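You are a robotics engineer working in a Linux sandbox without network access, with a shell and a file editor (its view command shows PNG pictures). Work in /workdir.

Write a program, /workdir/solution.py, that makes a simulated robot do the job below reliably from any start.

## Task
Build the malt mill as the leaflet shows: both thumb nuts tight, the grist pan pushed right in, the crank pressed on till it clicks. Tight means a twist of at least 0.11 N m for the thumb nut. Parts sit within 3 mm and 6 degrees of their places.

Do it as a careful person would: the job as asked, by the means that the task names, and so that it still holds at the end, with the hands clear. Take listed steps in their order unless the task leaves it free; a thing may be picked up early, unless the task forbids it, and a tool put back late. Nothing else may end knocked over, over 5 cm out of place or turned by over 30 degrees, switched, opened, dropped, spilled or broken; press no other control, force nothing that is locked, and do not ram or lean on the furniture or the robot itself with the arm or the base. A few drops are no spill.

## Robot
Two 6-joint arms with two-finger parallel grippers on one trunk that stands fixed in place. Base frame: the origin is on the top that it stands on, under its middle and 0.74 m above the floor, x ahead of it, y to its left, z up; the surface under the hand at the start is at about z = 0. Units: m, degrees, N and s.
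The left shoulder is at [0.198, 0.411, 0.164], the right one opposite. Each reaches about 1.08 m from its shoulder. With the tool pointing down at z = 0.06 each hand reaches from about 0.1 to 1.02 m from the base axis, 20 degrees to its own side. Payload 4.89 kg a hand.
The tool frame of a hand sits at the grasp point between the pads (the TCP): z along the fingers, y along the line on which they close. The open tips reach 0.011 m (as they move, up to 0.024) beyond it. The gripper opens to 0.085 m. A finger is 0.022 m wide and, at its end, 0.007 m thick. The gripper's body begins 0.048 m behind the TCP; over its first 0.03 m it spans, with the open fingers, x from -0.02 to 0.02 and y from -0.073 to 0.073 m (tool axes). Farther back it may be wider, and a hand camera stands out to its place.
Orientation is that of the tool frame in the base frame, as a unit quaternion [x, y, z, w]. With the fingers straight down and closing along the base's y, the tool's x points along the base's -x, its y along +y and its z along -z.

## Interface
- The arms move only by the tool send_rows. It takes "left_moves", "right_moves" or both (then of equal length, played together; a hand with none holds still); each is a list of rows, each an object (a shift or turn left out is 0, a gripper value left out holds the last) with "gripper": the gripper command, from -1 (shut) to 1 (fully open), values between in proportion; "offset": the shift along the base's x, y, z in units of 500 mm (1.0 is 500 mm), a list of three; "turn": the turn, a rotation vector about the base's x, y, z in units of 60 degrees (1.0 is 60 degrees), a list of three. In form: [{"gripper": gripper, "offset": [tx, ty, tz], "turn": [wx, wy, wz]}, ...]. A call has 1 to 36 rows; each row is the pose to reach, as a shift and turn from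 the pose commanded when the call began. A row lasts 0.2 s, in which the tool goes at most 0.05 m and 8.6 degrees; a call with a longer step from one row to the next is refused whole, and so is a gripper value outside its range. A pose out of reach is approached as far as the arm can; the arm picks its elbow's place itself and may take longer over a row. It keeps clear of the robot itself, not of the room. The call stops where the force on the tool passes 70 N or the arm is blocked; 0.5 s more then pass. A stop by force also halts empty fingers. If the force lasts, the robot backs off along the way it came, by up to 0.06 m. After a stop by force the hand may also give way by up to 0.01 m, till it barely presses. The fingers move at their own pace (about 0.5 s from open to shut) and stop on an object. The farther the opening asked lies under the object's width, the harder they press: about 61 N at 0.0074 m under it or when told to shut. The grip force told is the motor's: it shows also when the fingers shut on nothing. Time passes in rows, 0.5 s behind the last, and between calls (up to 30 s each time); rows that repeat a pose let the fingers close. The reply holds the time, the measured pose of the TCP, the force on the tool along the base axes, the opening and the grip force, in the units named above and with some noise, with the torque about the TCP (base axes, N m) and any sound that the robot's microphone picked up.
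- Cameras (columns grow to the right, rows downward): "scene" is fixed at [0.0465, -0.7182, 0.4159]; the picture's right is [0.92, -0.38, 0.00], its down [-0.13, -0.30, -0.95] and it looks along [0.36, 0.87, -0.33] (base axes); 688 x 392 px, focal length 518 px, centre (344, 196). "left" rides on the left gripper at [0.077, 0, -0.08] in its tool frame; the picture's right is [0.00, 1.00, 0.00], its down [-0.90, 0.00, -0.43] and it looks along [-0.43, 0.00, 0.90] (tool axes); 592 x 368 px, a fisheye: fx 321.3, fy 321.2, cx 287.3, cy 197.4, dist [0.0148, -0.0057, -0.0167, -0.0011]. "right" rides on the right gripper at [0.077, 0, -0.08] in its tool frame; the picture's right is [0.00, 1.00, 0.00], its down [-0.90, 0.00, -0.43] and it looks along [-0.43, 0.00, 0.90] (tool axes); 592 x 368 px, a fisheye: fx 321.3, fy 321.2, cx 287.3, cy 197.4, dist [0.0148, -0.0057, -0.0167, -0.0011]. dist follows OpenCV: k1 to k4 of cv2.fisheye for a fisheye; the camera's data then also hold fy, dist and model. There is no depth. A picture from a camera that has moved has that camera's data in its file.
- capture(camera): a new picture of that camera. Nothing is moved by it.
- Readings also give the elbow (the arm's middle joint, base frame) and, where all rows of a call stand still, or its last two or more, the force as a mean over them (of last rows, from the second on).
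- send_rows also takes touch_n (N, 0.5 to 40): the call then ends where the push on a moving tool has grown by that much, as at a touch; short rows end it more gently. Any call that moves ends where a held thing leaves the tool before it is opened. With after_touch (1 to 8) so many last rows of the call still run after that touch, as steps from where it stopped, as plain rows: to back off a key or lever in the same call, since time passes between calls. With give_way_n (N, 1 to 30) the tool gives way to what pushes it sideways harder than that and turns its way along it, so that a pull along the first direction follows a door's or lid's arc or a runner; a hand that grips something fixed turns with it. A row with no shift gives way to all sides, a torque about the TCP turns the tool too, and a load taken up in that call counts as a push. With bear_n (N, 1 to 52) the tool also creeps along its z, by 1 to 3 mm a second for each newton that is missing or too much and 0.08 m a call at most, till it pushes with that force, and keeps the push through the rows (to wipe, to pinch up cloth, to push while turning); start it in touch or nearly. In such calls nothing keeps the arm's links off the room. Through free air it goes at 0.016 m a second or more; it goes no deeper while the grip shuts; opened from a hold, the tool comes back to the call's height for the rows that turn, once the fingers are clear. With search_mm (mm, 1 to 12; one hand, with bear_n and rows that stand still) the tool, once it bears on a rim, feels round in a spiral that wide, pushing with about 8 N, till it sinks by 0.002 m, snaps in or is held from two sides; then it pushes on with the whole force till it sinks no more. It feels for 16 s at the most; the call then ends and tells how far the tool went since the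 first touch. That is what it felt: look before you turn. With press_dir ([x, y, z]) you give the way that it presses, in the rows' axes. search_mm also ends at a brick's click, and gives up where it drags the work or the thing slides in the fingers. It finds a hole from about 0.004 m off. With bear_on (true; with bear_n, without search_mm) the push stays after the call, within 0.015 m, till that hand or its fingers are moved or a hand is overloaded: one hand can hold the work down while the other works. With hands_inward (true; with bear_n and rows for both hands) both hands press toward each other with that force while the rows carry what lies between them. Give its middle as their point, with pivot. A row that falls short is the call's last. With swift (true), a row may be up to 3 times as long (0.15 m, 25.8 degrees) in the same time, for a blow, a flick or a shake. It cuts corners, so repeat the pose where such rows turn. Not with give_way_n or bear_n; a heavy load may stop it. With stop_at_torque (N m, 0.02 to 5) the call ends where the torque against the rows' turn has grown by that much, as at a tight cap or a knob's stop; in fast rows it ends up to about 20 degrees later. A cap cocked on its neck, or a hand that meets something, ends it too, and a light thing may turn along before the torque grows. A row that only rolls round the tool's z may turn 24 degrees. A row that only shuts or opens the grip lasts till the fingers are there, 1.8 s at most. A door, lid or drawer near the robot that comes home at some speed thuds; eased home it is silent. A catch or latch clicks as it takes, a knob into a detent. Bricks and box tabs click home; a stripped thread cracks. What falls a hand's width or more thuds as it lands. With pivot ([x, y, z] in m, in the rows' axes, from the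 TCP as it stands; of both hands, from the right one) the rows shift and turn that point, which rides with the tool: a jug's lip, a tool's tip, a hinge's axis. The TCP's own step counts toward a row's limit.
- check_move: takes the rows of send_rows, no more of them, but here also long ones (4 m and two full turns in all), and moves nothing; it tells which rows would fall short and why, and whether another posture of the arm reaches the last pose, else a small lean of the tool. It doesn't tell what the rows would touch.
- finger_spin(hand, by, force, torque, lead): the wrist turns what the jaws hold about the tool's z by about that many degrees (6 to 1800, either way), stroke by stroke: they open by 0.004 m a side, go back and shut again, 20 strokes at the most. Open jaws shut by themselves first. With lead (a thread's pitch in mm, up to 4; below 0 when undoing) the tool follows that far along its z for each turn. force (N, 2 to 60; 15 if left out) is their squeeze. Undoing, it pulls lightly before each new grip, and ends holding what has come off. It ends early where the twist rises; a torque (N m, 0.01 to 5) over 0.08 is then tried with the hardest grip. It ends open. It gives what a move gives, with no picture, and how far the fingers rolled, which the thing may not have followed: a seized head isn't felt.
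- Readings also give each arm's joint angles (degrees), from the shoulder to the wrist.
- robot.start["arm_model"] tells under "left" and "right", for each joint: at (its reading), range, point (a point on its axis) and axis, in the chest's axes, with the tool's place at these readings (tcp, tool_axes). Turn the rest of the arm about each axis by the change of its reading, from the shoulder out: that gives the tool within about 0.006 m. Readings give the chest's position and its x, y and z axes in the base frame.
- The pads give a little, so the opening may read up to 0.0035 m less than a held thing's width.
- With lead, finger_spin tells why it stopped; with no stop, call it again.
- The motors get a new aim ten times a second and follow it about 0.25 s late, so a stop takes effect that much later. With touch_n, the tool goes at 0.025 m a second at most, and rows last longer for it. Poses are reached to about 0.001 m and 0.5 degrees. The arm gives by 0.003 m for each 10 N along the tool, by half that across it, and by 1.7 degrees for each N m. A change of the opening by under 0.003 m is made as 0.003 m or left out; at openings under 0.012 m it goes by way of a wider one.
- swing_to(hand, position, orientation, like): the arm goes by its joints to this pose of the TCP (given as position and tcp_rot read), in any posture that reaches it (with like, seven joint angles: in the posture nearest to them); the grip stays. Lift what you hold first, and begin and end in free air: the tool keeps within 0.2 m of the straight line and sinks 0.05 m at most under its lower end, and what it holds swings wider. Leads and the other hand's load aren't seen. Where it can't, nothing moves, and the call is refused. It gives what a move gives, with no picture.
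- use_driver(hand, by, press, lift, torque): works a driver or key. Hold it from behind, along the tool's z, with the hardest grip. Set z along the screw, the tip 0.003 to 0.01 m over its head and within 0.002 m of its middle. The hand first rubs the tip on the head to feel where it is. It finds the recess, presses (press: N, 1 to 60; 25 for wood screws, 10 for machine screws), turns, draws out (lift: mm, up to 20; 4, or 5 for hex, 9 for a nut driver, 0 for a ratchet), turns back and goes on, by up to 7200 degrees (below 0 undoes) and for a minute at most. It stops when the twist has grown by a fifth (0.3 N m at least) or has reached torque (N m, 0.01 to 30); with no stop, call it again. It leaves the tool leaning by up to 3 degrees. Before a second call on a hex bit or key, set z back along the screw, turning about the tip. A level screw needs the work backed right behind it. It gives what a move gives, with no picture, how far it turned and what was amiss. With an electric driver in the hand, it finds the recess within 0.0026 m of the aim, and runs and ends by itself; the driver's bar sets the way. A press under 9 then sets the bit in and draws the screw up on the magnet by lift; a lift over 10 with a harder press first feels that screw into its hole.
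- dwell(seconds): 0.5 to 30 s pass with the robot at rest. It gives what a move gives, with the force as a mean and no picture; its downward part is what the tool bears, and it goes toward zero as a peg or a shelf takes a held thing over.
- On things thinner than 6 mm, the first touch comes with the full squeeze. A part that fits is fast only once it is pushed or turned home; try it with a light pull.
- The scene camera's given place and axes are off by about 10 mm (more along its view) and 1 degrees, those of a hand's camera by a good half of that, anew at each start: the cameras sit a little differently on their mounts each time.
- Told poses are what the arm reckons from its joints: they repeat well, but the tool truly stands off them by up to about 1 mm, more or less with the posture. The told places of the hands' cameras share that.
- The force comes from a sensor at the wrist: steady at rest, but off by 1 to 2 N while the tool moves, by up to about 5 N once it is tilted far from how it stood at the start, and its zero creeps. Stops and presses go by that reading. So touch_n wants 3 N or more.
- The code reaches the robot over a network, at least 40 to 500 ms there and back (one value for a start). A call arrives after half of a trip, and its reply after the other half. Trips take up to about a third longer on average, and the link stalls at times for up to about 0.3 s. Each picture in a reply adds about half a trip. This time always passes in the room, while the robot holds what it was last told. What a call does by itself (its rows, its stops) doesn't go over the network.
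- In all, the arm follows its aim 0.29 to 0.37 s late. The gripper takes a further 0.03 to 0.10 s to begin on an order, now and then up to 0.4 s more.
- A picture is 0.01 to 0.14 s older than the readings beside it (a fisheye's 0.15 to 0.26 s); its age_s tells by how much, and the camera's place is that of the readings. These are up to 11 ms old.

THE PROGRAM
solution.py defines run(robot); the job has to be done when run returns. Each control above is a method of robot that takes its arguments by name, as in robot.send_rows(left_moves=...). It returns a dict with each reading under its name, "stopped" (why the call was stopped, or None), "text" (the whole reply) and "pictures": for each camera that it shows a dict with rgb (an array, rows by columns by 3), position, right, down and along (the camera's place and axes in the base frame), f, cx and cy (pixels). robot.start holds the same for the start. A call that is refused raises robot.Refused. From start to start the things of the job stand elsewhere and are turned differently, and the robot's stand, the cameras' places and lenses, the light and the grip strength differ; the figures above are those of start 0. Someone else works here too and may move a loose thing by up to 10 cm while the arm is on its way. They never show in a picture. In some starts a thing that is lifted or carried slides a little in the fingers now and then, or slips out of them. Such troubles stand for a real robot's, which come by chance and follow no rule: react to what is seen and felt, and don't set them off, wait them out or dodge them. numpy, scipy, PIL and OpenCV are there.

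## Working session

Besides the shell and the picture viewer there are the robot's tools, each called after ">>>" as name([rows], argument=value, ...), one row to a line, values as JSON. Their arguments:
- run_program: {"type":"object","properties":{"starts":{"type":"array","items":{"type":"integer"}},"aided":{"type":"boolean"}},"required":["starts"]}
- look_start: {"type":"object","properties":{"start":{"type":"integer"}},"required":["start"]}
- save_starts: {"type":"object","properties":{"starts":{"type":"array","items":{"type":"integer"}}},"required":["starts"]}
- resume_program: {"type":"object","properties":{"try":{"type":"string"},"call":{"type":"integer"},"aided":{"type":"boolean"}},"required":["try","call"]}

Start 0 reads:
t: 0.0
left_position: [0.228, 0.919, 0.3269]
left_tcp_rot: [0.0, 1.0, 0.0, 0.0]
left_contact_force: [0.0, 0.0, 0.0]
left_ft_torque: [0.0, 0.0, 0.0]
left_finger_gap: 0.0852
left_gripper_force: 0.0
left_joint angles: [-86.2, 2.4, 0.0, 90.5, 92.9, 90.0, -86.2]
left_elbow: [0.0681, 0.4371, 0.589]
right_position: [0.3848, 0.0546, 0.3542]
right_tcp_rot: [0.001, 1.0, 0.0, 0.0]
right_contact_force: [0.0, 0.0, 0.0]
right_ft_torque: [0.0, 0.0, 0.0]
right_finger_gap: 0.0852
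right_gripper_force: 0.1
right_joint angles: [42.1, 9.1, 0.0, 79.1, 88.2, 90.0, 42.2]
right_elbow: [0.1051, -0.37, 0.584]
chest position: [-0.0, 0.0, 0.1642]
chest axes: [[1.0, 0.0, 0.0], [0.0, 1.0, 0.0], [0.0, 0.0, 1.0]]
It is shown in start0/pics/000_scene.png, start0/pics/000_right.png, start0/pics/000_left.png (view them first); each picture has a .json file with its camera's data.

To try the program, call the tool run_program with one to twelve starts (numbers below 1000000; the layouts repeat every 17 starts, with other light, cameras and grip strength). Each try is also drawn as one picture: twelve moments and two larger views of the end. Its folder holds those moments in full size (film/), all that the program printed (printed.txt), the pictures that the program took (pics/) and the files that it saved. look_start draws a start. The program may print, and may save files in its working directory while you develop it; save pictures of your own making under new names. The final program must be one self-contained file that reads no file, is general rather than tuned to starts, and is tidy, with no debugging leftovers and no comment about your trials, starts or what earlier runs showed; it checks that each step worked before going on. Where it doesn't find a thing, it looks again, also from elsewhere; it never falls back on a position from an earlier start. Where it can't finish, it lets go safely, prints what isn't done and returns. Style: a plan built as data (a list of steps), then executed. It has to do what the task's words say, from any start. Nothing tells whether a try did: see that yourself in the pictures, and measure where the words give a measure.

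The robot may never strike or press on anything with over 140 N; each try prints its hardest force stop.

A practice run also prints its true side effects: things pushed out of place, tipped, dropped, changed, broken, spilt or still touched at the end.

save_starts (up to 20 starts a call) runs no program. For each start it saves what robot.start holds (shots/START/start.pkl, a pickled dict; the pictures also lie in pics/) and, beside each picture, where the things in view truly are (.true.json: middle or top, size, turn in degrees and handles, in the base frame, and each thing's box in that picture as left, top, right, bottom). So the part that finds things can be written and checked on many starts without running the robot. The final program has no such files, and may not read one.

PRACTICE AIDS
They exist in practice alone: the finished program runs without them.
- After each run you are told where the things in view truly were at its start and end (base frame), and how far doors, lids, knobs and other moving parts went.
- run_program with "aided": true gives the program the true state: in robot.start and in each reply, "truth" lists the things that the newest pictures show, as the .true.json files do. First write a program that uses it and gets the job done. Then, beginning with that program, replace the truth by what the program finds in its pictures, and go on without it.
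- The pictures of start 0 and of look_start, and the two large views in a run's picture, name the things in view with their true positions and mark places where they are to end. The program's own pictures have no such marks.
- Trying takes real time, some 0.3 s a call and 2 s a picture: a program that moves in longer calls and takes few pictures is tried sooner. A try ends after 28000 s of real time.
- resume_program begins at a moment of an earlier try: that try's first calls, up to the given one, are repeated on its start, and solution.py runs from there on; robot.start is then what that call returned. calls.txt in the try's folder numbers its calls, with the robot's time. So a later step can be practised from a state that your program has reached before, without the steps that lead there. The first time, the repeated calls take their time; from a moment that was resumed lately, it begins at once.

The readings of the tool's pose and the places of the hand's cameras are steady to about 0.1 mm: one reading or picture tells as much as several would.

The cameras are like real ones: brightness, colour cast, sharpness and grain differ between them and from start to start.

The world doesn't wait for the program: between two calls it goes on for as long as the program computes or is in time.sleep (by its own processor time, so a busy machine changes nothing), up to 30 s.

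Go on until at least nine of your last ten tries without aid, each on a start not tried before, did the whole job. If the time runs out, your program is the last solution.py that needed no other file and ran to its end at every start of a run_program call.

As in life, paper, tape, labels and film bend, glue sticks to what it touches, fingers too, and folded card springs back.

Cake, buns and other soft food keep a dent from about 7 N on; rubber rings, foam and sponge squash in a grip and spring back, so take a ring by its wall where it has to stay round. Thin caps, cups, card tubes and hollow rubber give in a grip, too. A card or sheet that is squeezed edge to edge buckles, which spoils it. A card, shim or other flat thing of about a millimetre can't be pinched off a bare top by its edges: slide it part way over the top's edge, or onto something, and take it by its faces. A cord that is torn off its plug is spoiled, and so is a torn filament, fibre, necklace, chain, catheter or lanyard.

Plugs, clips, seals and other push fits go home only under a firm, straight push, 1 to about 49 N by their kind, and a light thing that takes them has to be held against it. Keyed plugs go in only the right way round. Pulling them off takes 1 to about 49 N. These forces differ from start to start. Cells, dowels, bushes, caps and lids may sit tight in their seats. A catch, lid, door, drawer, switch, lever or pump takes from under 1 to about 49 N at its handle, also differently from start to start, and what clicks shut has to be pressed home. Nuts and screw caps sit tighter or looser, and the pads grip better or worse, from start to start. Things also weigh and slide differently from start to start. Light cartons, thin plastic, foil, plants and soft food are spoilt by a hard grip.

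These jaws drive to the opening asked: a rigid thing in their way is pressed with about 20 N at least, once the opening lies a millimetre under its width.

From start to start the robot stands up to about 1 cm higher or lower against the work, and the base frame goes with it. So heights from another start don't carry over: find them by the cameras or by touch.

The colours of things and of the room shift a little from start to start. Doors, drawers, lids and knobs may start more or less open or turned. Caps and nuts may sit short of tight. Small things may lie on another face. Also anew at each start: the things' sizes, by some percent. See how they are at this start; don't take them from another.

```bash
cd /workdir; ls -laR . | head -50; cat start0/pics/*.json; nproc; free -g; python3 -V; pip list 2>/dev/null
```

```text
.:
total 16
drwxr-xr-x  4 agent agent 4096 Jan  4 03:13 .
drwxr-xr-x 22 root  root  4096 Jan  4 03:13 ..
drwxr-xr-x  2 agent agent 4096 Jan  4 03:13 pics
drwxr-xr-x  3 agent agent 4096 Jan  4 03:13 start0

./pics:
total 8
drwxr-xr-x 2 agent agent 4096 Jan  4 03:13 .
drwxr-xr-x 4 agent agent 4096 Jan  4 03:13 ..

./start0:
total 12
drwxr-xr-x 3 agent agent 4096 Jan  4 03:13 .
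drwxr-xr-x 4 agent agent 4096 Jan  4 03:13 ..
drwxr-xr-x 2 agent agent 4096 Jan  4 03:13 pics

./start0/pics:
total 1016
drwxr-xr-x 2 agent agent   4096 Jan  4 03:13 .
drwxr-xr-x 3 agent agent   4096 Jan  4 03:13 ..
-rw-r--r-- 1 agent agent    270 Jan  1  1970 000_left.json
-rw-r--r-- 1 agent agent 278811 Jan  1  1970 000_left.png
-rw-r--r-- 1 agent agent    273 Jan  1  1970 000_right.json
-rw-r--r-- 1 agent agent 342695 Jan  1  1970 000_right.png
-rw-r--r-- 1 agent agent    196 Jan  1  1970 000_scene.json
-rw-r--r-- 1 agent agent 391049 Jan  1  1970 000_scene.png
{"position": [0.1511, 0.9193, 0.4074], "right": [0.0004, 1.0, -0.0007], "down": [0.902, -0.0, 0.4318], "along": [0.4318, -0.0007, -0.902], "f": 321.3, "cx": 287.3, "cy": 197.4, "fy": 321.2, "dist": [0.0148, -0.0057, -0.0167, -0.0011], "model": "fisheye", "age_s": 0.229}{"position": [0.3084, 0.0549, 0.4339], "right": [0.0009, 1.0, 0.0003], "down": [0.9021, -0.001, 0.4316], "along": [0.4316, -0.0001, -0.9021], "f": 321.3, "cx": 287.3, "cy": 197.4, "fy": 321.2, "dist": [0.0148, -0.0057, -0.0167, -0.0011], "model": "fisheye", "age_s": 0.237}{"position": [0.0465, -0.7182, 0.4159], "right": [0.9237, -0.3831, 0.0], "down": [-0.1252, -0.302, -0.9451], "along": [0.362, 0.873, -0.3269], "f": 518.1, "cx": 344.0, "cy": 196.0, "age_s": 0.042}2
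               total        used        free      shared  buff/cache   available
Mem:               3           0           3           0           0           3
Swap:              0           0           0
Python 3.13.15
```

View /workdir/start0/pics/000_scene.png

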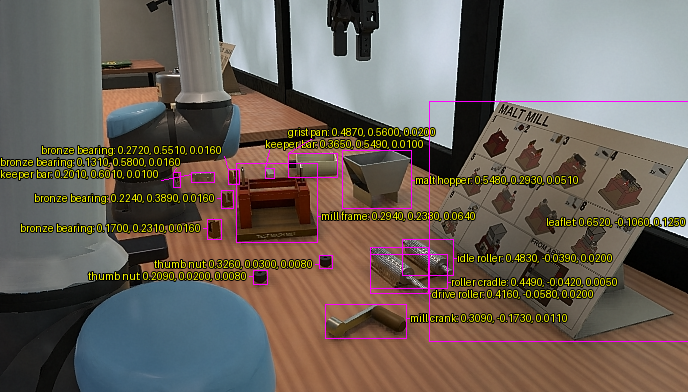

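View /workdir/start0/pics/000_right.png

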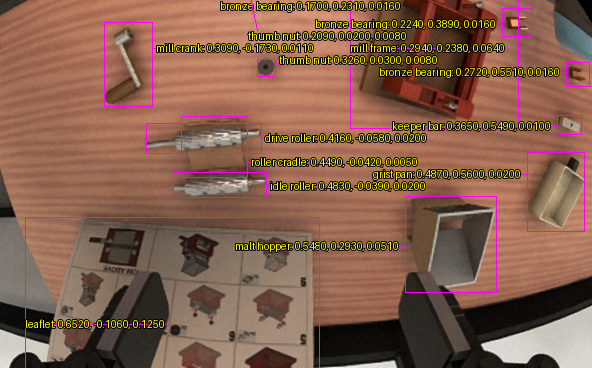

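View /workdir/start0/pics/000_left.png

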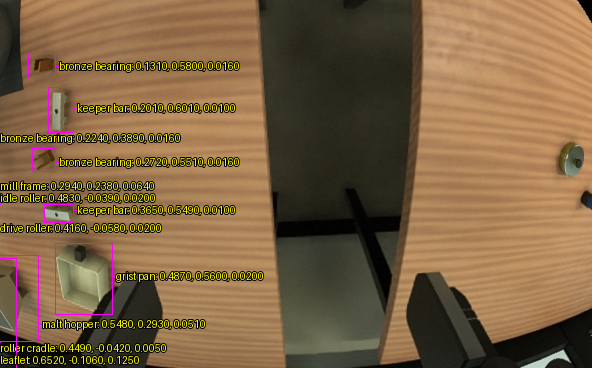

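>>> save_starts(starts=[0,1,2,3,4,5,6,7,8,9,10,11,12,13,14,15,16])

```text
shots/0: start.pkl, pics/000_scene.true.json, pics/000_right.true.json, pics/000_left.true.json
shots/1: start.pkl, pics/000_scene.true.json, pics/000_right.true.json, pics/000_left.true.json
shots/2: start.pkl, pics/000_scene.true.json, pics/000_right.true.json, pics/000_left.true.json
shots/3: start.pkl, pics/000_scene.true.json, pics/000_right.true.json, pics/000_left.true.json
shots/4: start.pkl, pics/000_scene.true.json, pics/000_right.true.json, pics/000_left.true.json
shots/5: start.pkl, pics/000_scene.true.json, pics/000_right.true.json, pics/000_left.true.json
shots/6: start.pkl, pics/000_scene.true.json, pics/000_right.true.json, pics/000_left.true.json
shots/7: start.pkl, pics/000_scene.true.json, pics/000_right.true.json, pics/000_left.true.json
shots/8: start.pkl, pics/000_scene.true.json, pics/000_right.true.json, pics/000_left.true.json
shots/9: start.pkl, pics/000_scene.true.json, pics/000_right.true.json, pics/000_left.true.json
shots/10: start.pkl, pics/000_scene.true.json, pics/000_right.true.json, pics/000_left.true.json
shots/11: start.pkl, pics/000_scene.true.json, pics/000_right.true.json, pics/000_left.true.json
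shots/12: start.pkl, pics/000_scene.true.json, pics/000_right.true.json, pics/000_left.true.json
shots/13: start.pkl, pics/000_scene.true.json, pics/000_right.true.json, pics/000_left.true.json
shots/14: start.pkl, pics/000_scene.true.json, pics/000_right.true.json, pics/000_left.true.json
shots/15: start.pkl, pics/000_scene.true.json, pics/000_right.true.json, pics/000_left.true.json
shots/16: start.pkl, pics/000_scene.true.json, pics/000_right.true.json, pics/000_left.true.json
```

```bash
cd /workdir; ls -R shots | head -30; ls pics | head; python3 -c "
import numpy, scipy, cv2, PIL
print(numpy.__version__, scipy.__version__, cv2.__version__, PIL.__version__)
try:
    import matplotlib; print('mpl')
except Exception as e: print(e)
"; which gcc g++ cc
```

```text
shots:
0
1
10
11
12
13
14
15
16
2
3
4
5
6
7
8
9

shots/0:
pics
start.pkl

shots/0/pics:
000_left.json
000_left.png
000_left.true.json
000_right.json
000_right.png
000_right.true.json
2.3.5 1.16.1 4.12.0 12.3.0
No module named 'matplotlib'which: no gcc in (/usr/local/sbin:/usr/local/bin:/usr/sbin:/usr/bin:/sbin:/bin)
which: no g++ in (/usr/local/sbin:/usr/local/bin:/usr/sbin:/usr/bin:/sbin:/bin)
which: no cc in (/usr/local/sbin:/usr/local/bin:/usr/sbin:/usr/bin:/sbin:/bin)
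```

```bash
cd /workdir; cat shots/0/pics/000_scene.true.json; echo; python3 -c "
import pickle
d=pickle.load(open('shots/0/start.pkl','rb'))
for k,v in d.items():
    if k=='pictures':
        for c,p in v.items(): print(c,{a:(b.shape if a=='rgb' else b) for a,b in p.items()})
    else: print(k,':',v)
"
```

```text
{"time_s": 0.0, "things": [{"name": "mill frame", "centre": [0.294, 0.238, 0.064], "size": [0.155, 0.146, 0.128], "yaw": -12.0, "tilt": 0, "foot_top_z": [0.0, 0.128], "box": [236, 163, 317, 242]}, {"name": "bronze bearing", "centre": [0.131, 0.58, 0.016], "size": [0.016, 0.019, 0.033], "yaw": -20.0, "tilt": 0, "foot_top_z": [0.0, 0.033], "box": [173, 172, 180, 187]}, {"name": "bronze bearing", "centre": [0.224, 0.389, 0.016], "size": [0.016, 0.019, 0.033], "yaw": -75.0, "tilt": 0, "foot_top_z": [0.0, 0.033], "box": [221, 190, 233, 208]}, {"name": "bronze bearing", "centre": [0.17, 0.231, 0.016], "size": [0.016, 0.019, 0.033], "yaw": -157.0, "tilt": 0, "foot_top_z": [0.0, 0.033], "box": [207, 219, 221, 239]}, {"name": "bronze bearing", "centre": [0.272, 0.551, 0.016], "size": [0.016, 0.019, 0.033], "yaw": -73.0, "tilt": 0, "foot_top_z": [0.0, 0.033], "box": [228, 169, 239, 184]}, {"name": "drive roller", "centre": [0.416, -0.058, 0.02], "size": [0.029, 0.029, 0.16], "yaw": 5.0, "tilt": 90, "foot_top_z": [0.004, 0.036], "box": [370, 247, 428, 293]}, {"name": "idle roller", "centre": [0.483, -0.039, 0.02], "size": [0.029, 0.029, 0.134], "yaw": -175.0, "tilt": 90, "foot_top_z": [0.004, 0.036], "box": [402, 239, 453, 275]}, {"name": "keeper bar", "centre": [0.201, 0.601, 0.01], "size": [0.016, 0.054, 0.02], "yaw": 77.0, "tilt": 0, "foot_top_z": [0.0, 0.02], "box": [191, 172, 214, 182]}, {"name": "keeper bar", "centre": [0.365, 0.549, 0.01], "size": [0.016, 0.054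, 0.02], "yaw": -6.0, "tilt": 0, "foot_top_z": [0.0, 0.02], "box": [265, 168, 274, 178]}, {"name": "malt hopper", "centre": [0.548, 0.293, 0.051], "size": [0.089, 0.128, 0.102], "yaw": -86.0, "tilt": 0, "foot_top_z": [0.0, 0.102], "box": [342, 150, 411, 208]}, {"name": "grist pan", "centre": [0.487, 0.56, 0.02], "size": [0.087, 0.129, 0.041], "yaw": -107.0, "tilt": 0, "foot_top_z": [0.0, 0.041], "box": [288, 153, 337, 177]}, {"name": "thumb nut", "centre": [0.326, 0.03, 0.008], "size": [0.021, 0.021, 0.017], "yaw": 127.0, "tilt": 0, "foot_top_z": [0.0, 0.016], "box": [319, 255, 332, 268]}, {"name": "thumb nut", "centre": [0.209, 0.02, 0.008], "size": [0.021, 0.021, 0.017], "yaw": 148.0, "tilt": 0, "foot_top_z": [0.0, 0.016], "box": [253, 270, 267, 284]}, {"name": "mill crank", "centre": [0.309, -0.173, 0.011], "size": [0.087, 0.021, 0.073], "yaw": 21.0, "tilt": 90, "foot_top_z": [0.0, 0.021], "box": [325, 304, 406, 338]}, {"name": "roller cradle", "centre": [0.449, -0.042, 0.005], "size": [0.078, 0.107, 0.011], "yaw": -85.0, "tilt": 0, "foot_top_z": [0.0, 0.011], "box": [370, 254, 447, 288]}, {"name": "leaflet", "centre": [0.652, -0.106, 0.125], "size": [0.395, 0.181, 0.249], "yaw": -93.0, "tilt": 0, "foot_top_z": [0.0, 0.249], "box": [429, 101, 688, 341]}]}
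stopped : None
text : t: 0.0
left_position: [0.228, 0.919, 0.3269]
left_tcp_rot: [0.0, 1.0, 0.0, 0.0]
left_contact_force: [0.0, 0.0, 0.0]
left_ft_torque: [0.0, 0.0, 0.0]
left_finger_gap: 0.0852
left_gripper_force: 0.0
left_joint angles: [-86.2, 2.4, 0.0, 90.5, 92.9, 90.0, -86.2]
left_elbow: [0.0681, 0.4371, 0.589]
right_position: [0.3848, 0.0546, 0.3542]
right_tcp_rot: [0.001, 1.0, 0.0, 0.0]
right_contact_force: [0.0, 0.0, 0.0]
right_ft_torque: [0.0, 0.0, 0.0]
right_finger_gap: 0.0852
right_gripper_force: 0.1
right_joint angles: [42.1, 9.1, 0.0, 79.1, 88.2, 90.0, 42.2]
right_elbow: [0.1051, -0.37, 0.584]
chest position: [-0.0, 0.0, 0.1642]
chest axes: [[1.0, 0.0, 0.0], [0.0, 1.0, 0.0], [0.0, 0.0, 1.0]]
t : 0.0
left_position : [0.228, 0.919, 0.3269]
left_tcp_rot : [0.0, 1.0, 0.0, 0.0]
left_contact_force : [0.0, 0.0, 0.0]
left_ft_torque : [0.0, 0.0, 0.0]
left_finger_gap : 0.0852
left_gripper_force : 0.0
left_joint angles : [-86.2, 2.4, 0.0, 90.5, 92.9, 90.0, -86.2]
left_elbow : [0.0681, 0.4371, 0.589]
right_position : [0.3848, 0.0546, 0.3542]
right_tcp_rot : [0.001, 1.0, 0.0, 0.0]
right_contact_force : [0.0, 0.0, 0.0]
right_ft_torque : [0.0, 0.0, 0.0]
right_finger_gap : 0.0852
right_gripper_force : 0.1
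right_joint angles : [42.1, 9.1, 0.0, 79.1, 88.2, 90.0, 42.2]
right_elbow : [0.1051, -0.37, 0.584]
chest position : [-0.0, 0.0, 0.1642]
chest axes : [[1.0, 0.0, 0.0], [0.0, 1.0, 0.0], [0.0, 0.0, 1.0]]
scene {'position': array([ 0.0465, -0.7182,  0.4159]), 'right': array([ 0.9237, -0.3831,  0.    ]), 'down': array([-0.1252, -0.302 , -0.9451]), 'along': array([ 0.362 ,  0.873 , -0.3269]), 'f': 518.1, 'cx': 344.0, 'cy': 196.0, 'age_s': 0.042, 'rgb': (392, 688, 3)}
right {'position': array([0.3084, 0.0549, 0.4339]), 'right': array([9.e-04, 1.e+00, 3.e-04]), 'down': array([ 0.9021, -0.001 ,  0.4316]), 'along': array([ 4.316e-01, -1.000e-04, -9.021e-01]), 'f': 321.3, 'cx': 287.3, 'cy': 197.4, 'fy': 321.2, 'dist': array([ 0.0148, -0.0057, -0.0167, -0.0011]), 'model': 'fisheye', 'age_s': 0.237, 'rgb': (368, 592, 3)}
left {'position': array([0.1511, 0.9193, 0.4074]), 'right': array([ 4.e-04,  1.e+00, -7.e-04]), 'down': array([ 0.902 , -0.    ,  0.4318]), 'along': array([ 4.318e-01, -7.000e-04, -9.020e-01]), 'f': 321.3, 'cx': 287.3, 'cy': 197.4, 'fy': 321.2, 'dist': array([ 0.0148, -0.0057, -0.0167, -0.0011]), 'model': 'fisheye', 'age_s': 0.229, 'rgb': (368, 592, 3)}
arm_model : {'left': {'at': [-86.17, 2.38, 0.0, 90.49, 92.87, 89.97, -86.2], 'range': [[-170.0, 170.0], [-95.0, 112.0], [0.0, 0.0], [2.0, 164.0], [-66.0, 273.0], [-170.0, 170.0], [-175.0, 175.0]], 'point': [[0.06, 0.42, 0.0], [0.1977, 0.4108, 0.0], [0.1977, 0.4108, 0.0], [0.0682, 0.4371, 0.4247], [0.0943, 0.8278, 0.405], [0.221, 0.8193, 0.405], [0.2278, 0.9191, 0.305]], 'axis': [[0.0, 0.0, -1.0], [-0.9978, 0.0668, 0.0], [0.0, 0.0, 0.0], [-0.9978, 0.0668, 0.0], [0.9978, -0.0668, 0.0], [0.0668, 0.9978, -0.0001], [-0.0005, 0.0001, 1.0]], 'slides': [False, False, False, False, False, False, False], 'tcp': [0.2278, 0.919,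 0.163], 'tool_axes': [[-1.0, 0.0006, -0.0005], [0.0006, 1.0, -0.0001], [0.0005, -0.0001, -1.0]]}, 'right': {'at': [42.13, 9.12, 0.0, 79.06, 88.21, 89.97, 42.19], 'range': [[-170.0, 170.0], [-95.0, 112.0], [0.0, 0.0], [2.0, 164.0], [-66.0, 273.0], [-170.0, 170.0], [-175.0, 175.0]], 'point': [[0.06, -0.42, 0.0], [-0.0326, -0.3177, 0.0], [-0.0326, -0.3177, 0.0], [0.1052, -0.3696, 0.4197], [0.3958, -0.1068, 0.4322], [0.3106, -0.0126, 0.4321], [0.3848, 0.0545, 0.3322]], 'axis': [[0.0, 0.0, 1.0], [-0.6708, 0.7417, 0.0], [0.0, 0.0, 0.0], [-0.6708, 0.7417, 0.0], [0.6708, -0.7417, 0.0], [-0.7417, -0.6708, -0.0007], [0.0002, 0.0008, -1.0]], 'slides': [False, False, False, False, False, False, False], 'tcp': [0.3849, 0.0546, 0.1902], 'tool_axes': [[-1.0, 0.0011, -0.0002], [0.0011, 1.0, 0.0008], [0.0002, 0.0008, -1.0]]}}
```

```bash
cd /workdir; mkdir -p v; python3 -c "
import cv2, numpy as np
ims=[cv2.imread(f'shots/{i}/pics/000_scene.png') for i in range(17)]
for k in range(3):
    s=ims[k*6:k*6+6]
    while len(s)<6: s.append(np.zeros_like(ims[0]))
    cv2.imwrite(f'v/scenes{k}.png',np.vstack([np.hstack(s[j*2:j*2+2]) for j in range(3)]))
"
```

```text
(no output)
```

View /workdir/v/scenes0.png

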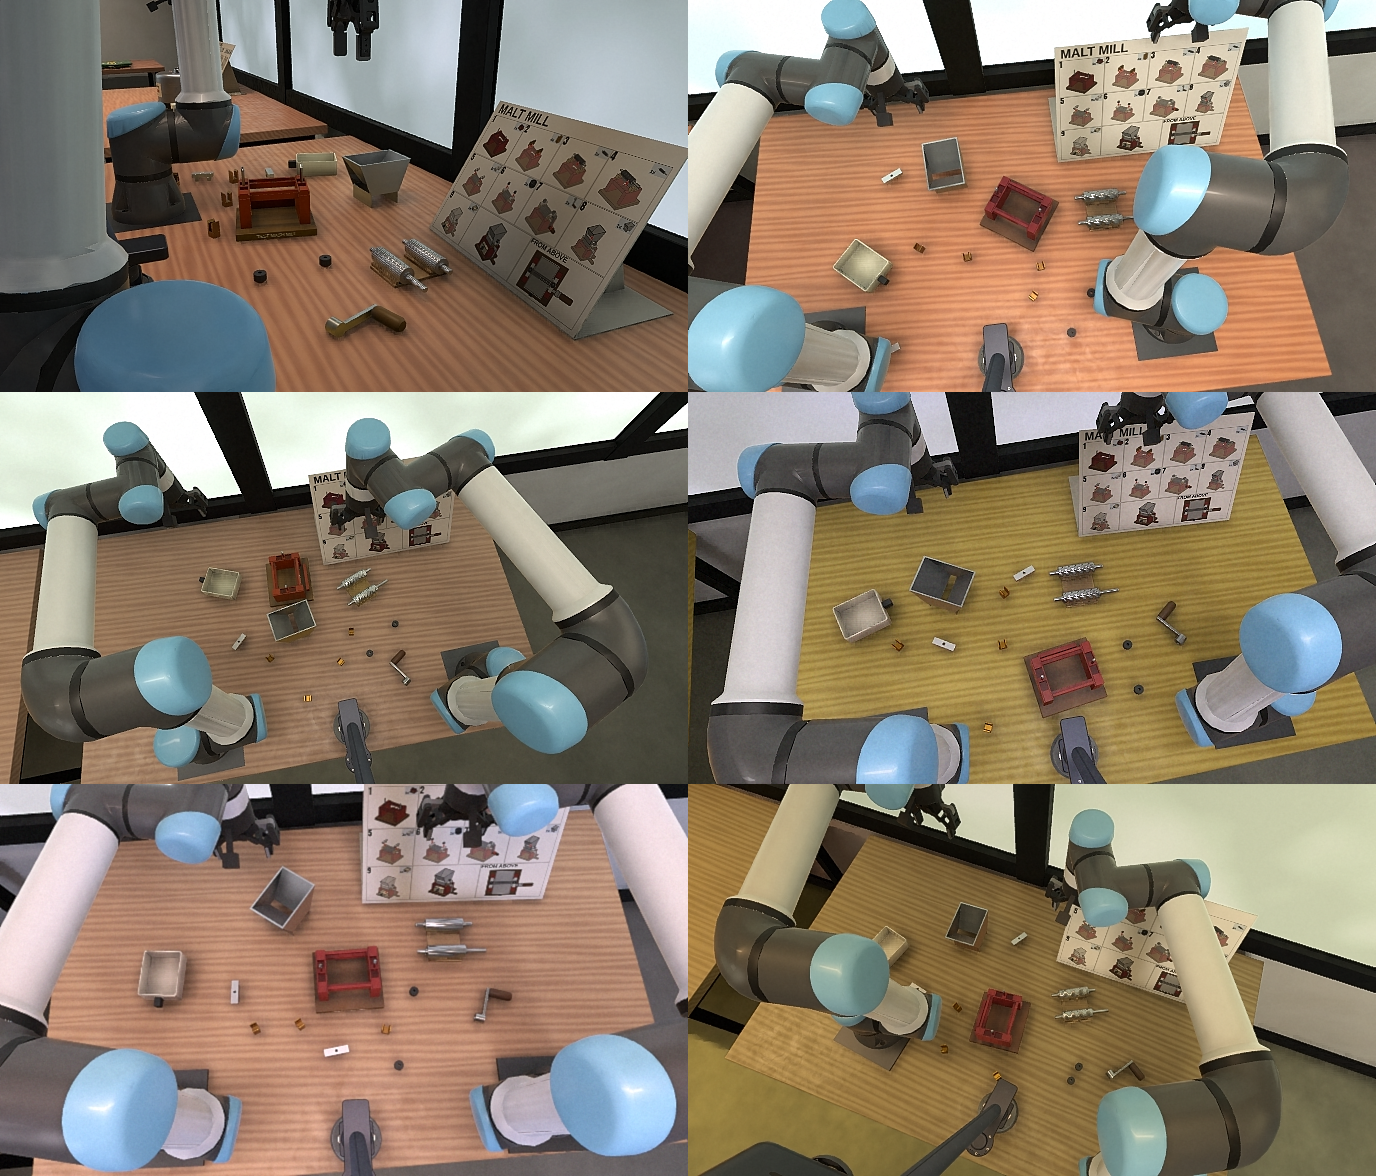

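```bash
cd /workdir; cat > layouts.py <<'E'
import json,pickle,numpy as np,cv2
tiles=[]
for i in range(17):
    th={}
    L=[]
    for c in ['scene','right','left']:
        for t in json.load(open(f'shots/{i}/pics/000_{c}.true.json'))['things']:
            k=(t['name'],tuple(t['centre']))
            if k not in th: th[k]=t
    d=pickle.load(open(f'shots/{i}/start.pkl','rb'))
    im=np.full((500,700,3),255,np.uint8)
    P=lambda x,y:(int(350-y*400+50),int(450-x*400))
    for g in np.arange(-1,1.01,.1):
        cv2.line(im,P(g,-1),P(g,1),(230,230,230));cv2.line(im,P(-1,g),P(1,g),(230,230,230))
    cv2.circle(im,P(0,0),4,(0,0,0),-1)
    for y in(.42,-.42):cv2.circle(im,P(.06,y),30,(200,100,0),1)
    for h in('left','right'):cv2.drawMarker(im,P(*d[h+'_position'][:2]),(255,0,255))
    for t in th.values():
        x,y,z=t['centre'];s=t['size'];a=np.radians(t['yaw'])
        sx,sy=s[0],s[1]
        if t['tilt']>45: sy=s[2]
        R=np.array([[np.cos(a),-np.sin(a)],[np.sin(a),np.cos(a)]])
        pts=[P(*(np.array([x,y])+R@[u*sx/2,v*sy/2])) for u,v in[(-1,-1),(1,-1),(1,1),(-1,1)]]
        cv2.polylines(im,[np.array(pts)],True,(0,0,200))
        cv2.line(im,P(x,y),P(*(np.array([x,y])+R@[.03,0])),(0,150,0))
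        cv2.putText(im,t['name'].split()[-1][:5],P(x,y),0,.35,(0,0,0))
    cv2.putText(im,str(i),(10,30),0,1,(0,0,0))
    tiles.append(im[80:470,60:700])
    print(i,len(th),d['left_position'],d['right_position'],d['pictures']['scene']['position'],d['pictures']['right']['f'],d['pictures']['right']['rgb'].shape)
    for t in th.values():
        if t['name'] in('mill frame',):print('   ',t['name'],t['centre'],t['size'],t['yaw'],t['tilt'],t['foot_top_z'])
while len(tiles)<18: tiles.append(tiles[0]*0)
for k in range(2):
    cv2.imwrite(f'v/lay{k}.png',np.vstack([np.hstack(tiles[k*9+j*3:k*9+j*3+3]) for j in range(3)]))
E
python3 layouts.py
```

```text
0 16 [0.228, 0.919, 0.3269] [0.3848, 0.0546, 0.3542] [ 0.0465 -0.7182  0.4159] 321.3 (368, 592, 3)
    mill frame [0.294, 0.238, 0.064] [0.155, 0.146, 0.128] -12.0 0 [0.0, 0.128]
1 15 [0.539, 0.1557, 0.2662] [0.6339, -0.4725, 0.3021] [ 0.0182 -0.0819  1.1106] 321.3 (368, 592, 3)
    mill frame [0.351, -0.082, 0.062] [0.159, 0.149, 0.131] -124.0 0 [-0.003, 0.128]
2 16 [0.6282, 0.3362, 0.2906] [0.461, -0.1135, 0.371] [0.0393 0.0151 1.1338] 321.3 (368, 592, 3)
    mill frame [0.49, 0.113, 0.064] [0.156, 0.146, 0.129] 178.0 0 [0.0, 0.128]
3 16 [0.5123, 0.2287, 0.3535] [0.5805, -0.1961, 0.3555] [0.006  0.0912 1.1721] 321.3 (368, 592, 3)
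    mill frame [0.175, -0.01, 0.063] [0.161, 0.151, 0.133] -81.0 0 [-0.003, 0.129]
4 15 [0.5259, 0.1951, 0.2893] [0.5254, -0.196, 0.3283] [-0.0133  0.0207  1.095 ] 321.3 (368, 592, 3)
    mill frame [0.356, 0.003, 0.055] [0.158, 0.148, 0.131] -88.0 0 [-0.01, 0.121]
5 16 [0.5158, 0.4341, 0.3469] [0.474, 0.0297, 0.3066] [-0.0165 -0.0886  1.1467] 321.3 (368, 592, 3)
    mill frame [0.223, 0.113, 0.055] [0.155, 0.145, 0.127] 13.0 0 [-0.008, 0.119]
6 16 [0.5779, 0.1928, 0.3428] [0.5881, -0.375, 0.3369] [0.0463 0.1802 1.0929] 321.3 (368, 592, 3)
    mill frame [0.274, -0.03, 0.056] [0.154, 0.145, 0.127] -77.0 0 [-0.008, 0.119]
7 16 [0.3875, -0.023, 0.3564] [0.4559, -0.5276, 0.2927] [-0.1054  0.1163  1.1287] 321.3 (368, 592, 3)
    mill frame [0.093, -0.141, 0.055] [0.15, 0.141, 0.124] 91.0 0 [-0.007, 0.117]
8 16 [0.4734, 0.0314, 0.2956] [0.5414, -0.5536, 0.3032] [-0.0236 -0.0099  1.169 ] 321.3 (368, 592, 3)
    mill frame [0.372, -0.132, 0.063] [0.162, 0.152, 0.133] -166.0 0 [-0.004, 0.13]
9 16 [0.4658, -0.0912, 0.2651] [0.3056, -0.7782, 0.3324] [-0.0968 -0.02    0.8277] 321.3 (368, 592, 3)
    mill frame [0.263, -0.158, 0.063] [0.156, 0.146, 0.129] -86.0 0 [-0.001, 0.128]
10 16 [0.5528, 0.4986, 0.3576] [0.5545, -0.0853, 0.3377] [ 2.0000e-04 -2.1030e-01  1.0872e+00] 321.3 (368, 592, 3)
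    mill frame [0.205, 0.108, 0.06] [0.158, 0.149, 0.131] -25.0 0 [-0.005, 0.125]
11 15 [0.3053, 0.7778, 0.3446] [0.5607, 0.0122, 0.3158] [ 0.0777 -0.6745  0.3526] 321.3 (368, 592, 3)
    mill frame [0.345, 0.149, 0.054] [0.148, 0.139, 0.122] -99.0 0 [-0.007, 0.115]
12 16 [0.5809, 0.2231, 0.342] [0.6295, -0.3383, 0.2996] [-0.0231 -0.0566  1.1401] 321.3 (368, 592, 3)
    mill frame [0.414, -0.029, 0.058] [0.151, 0.142, 0.125] 94.0 0 [-0.004, 0.12]
13 15 [0.5904, 0.2584, 0.3036] [0.5334, -0.2751, 0.3486] [-0.0515 -0.7964  0.6823] 321.3 (368, 592, 3)
    mill frame [0.292, 0.01, 0.056] [0.159, 0.149, 0.131] -50.0 0 [-0.01, 0.121]
14 16 [0.4946, 0.5473, 0.3325] [0.4742, 0.0019, 0.2914] [ 0.2428 -0.8405  0.3355] 321.3 (368, 592, 3)
    mill frame [0.353, 0.153, 0.061] [0.149, 0.14, 0.123] 97.0 0 [0.0, 0.123]
15 16 [0.5183, 0.2151, 0.3245] [0.5226, -0.2047, 0.322] [ 0.032  -0.0779  1.1304] 321.3 (368, 592, 3)
    mill frame [0.35, 0.031, 0.058] [0.157, 0.147, 0.129] -86.0 0 [-0.007, 0.123]
16 16 [0.5612, -0.0017, 0.3103] [0.3549, -0.5455, 0.3074] [ 0.0849 -0.3533  1.1688] 321.3 (368, 592, 3)
    mill frame [0.339, -0.181, 0.065] [0.159, 0.149, 0.131] -175.0 0 [0.0, 0.13]
```

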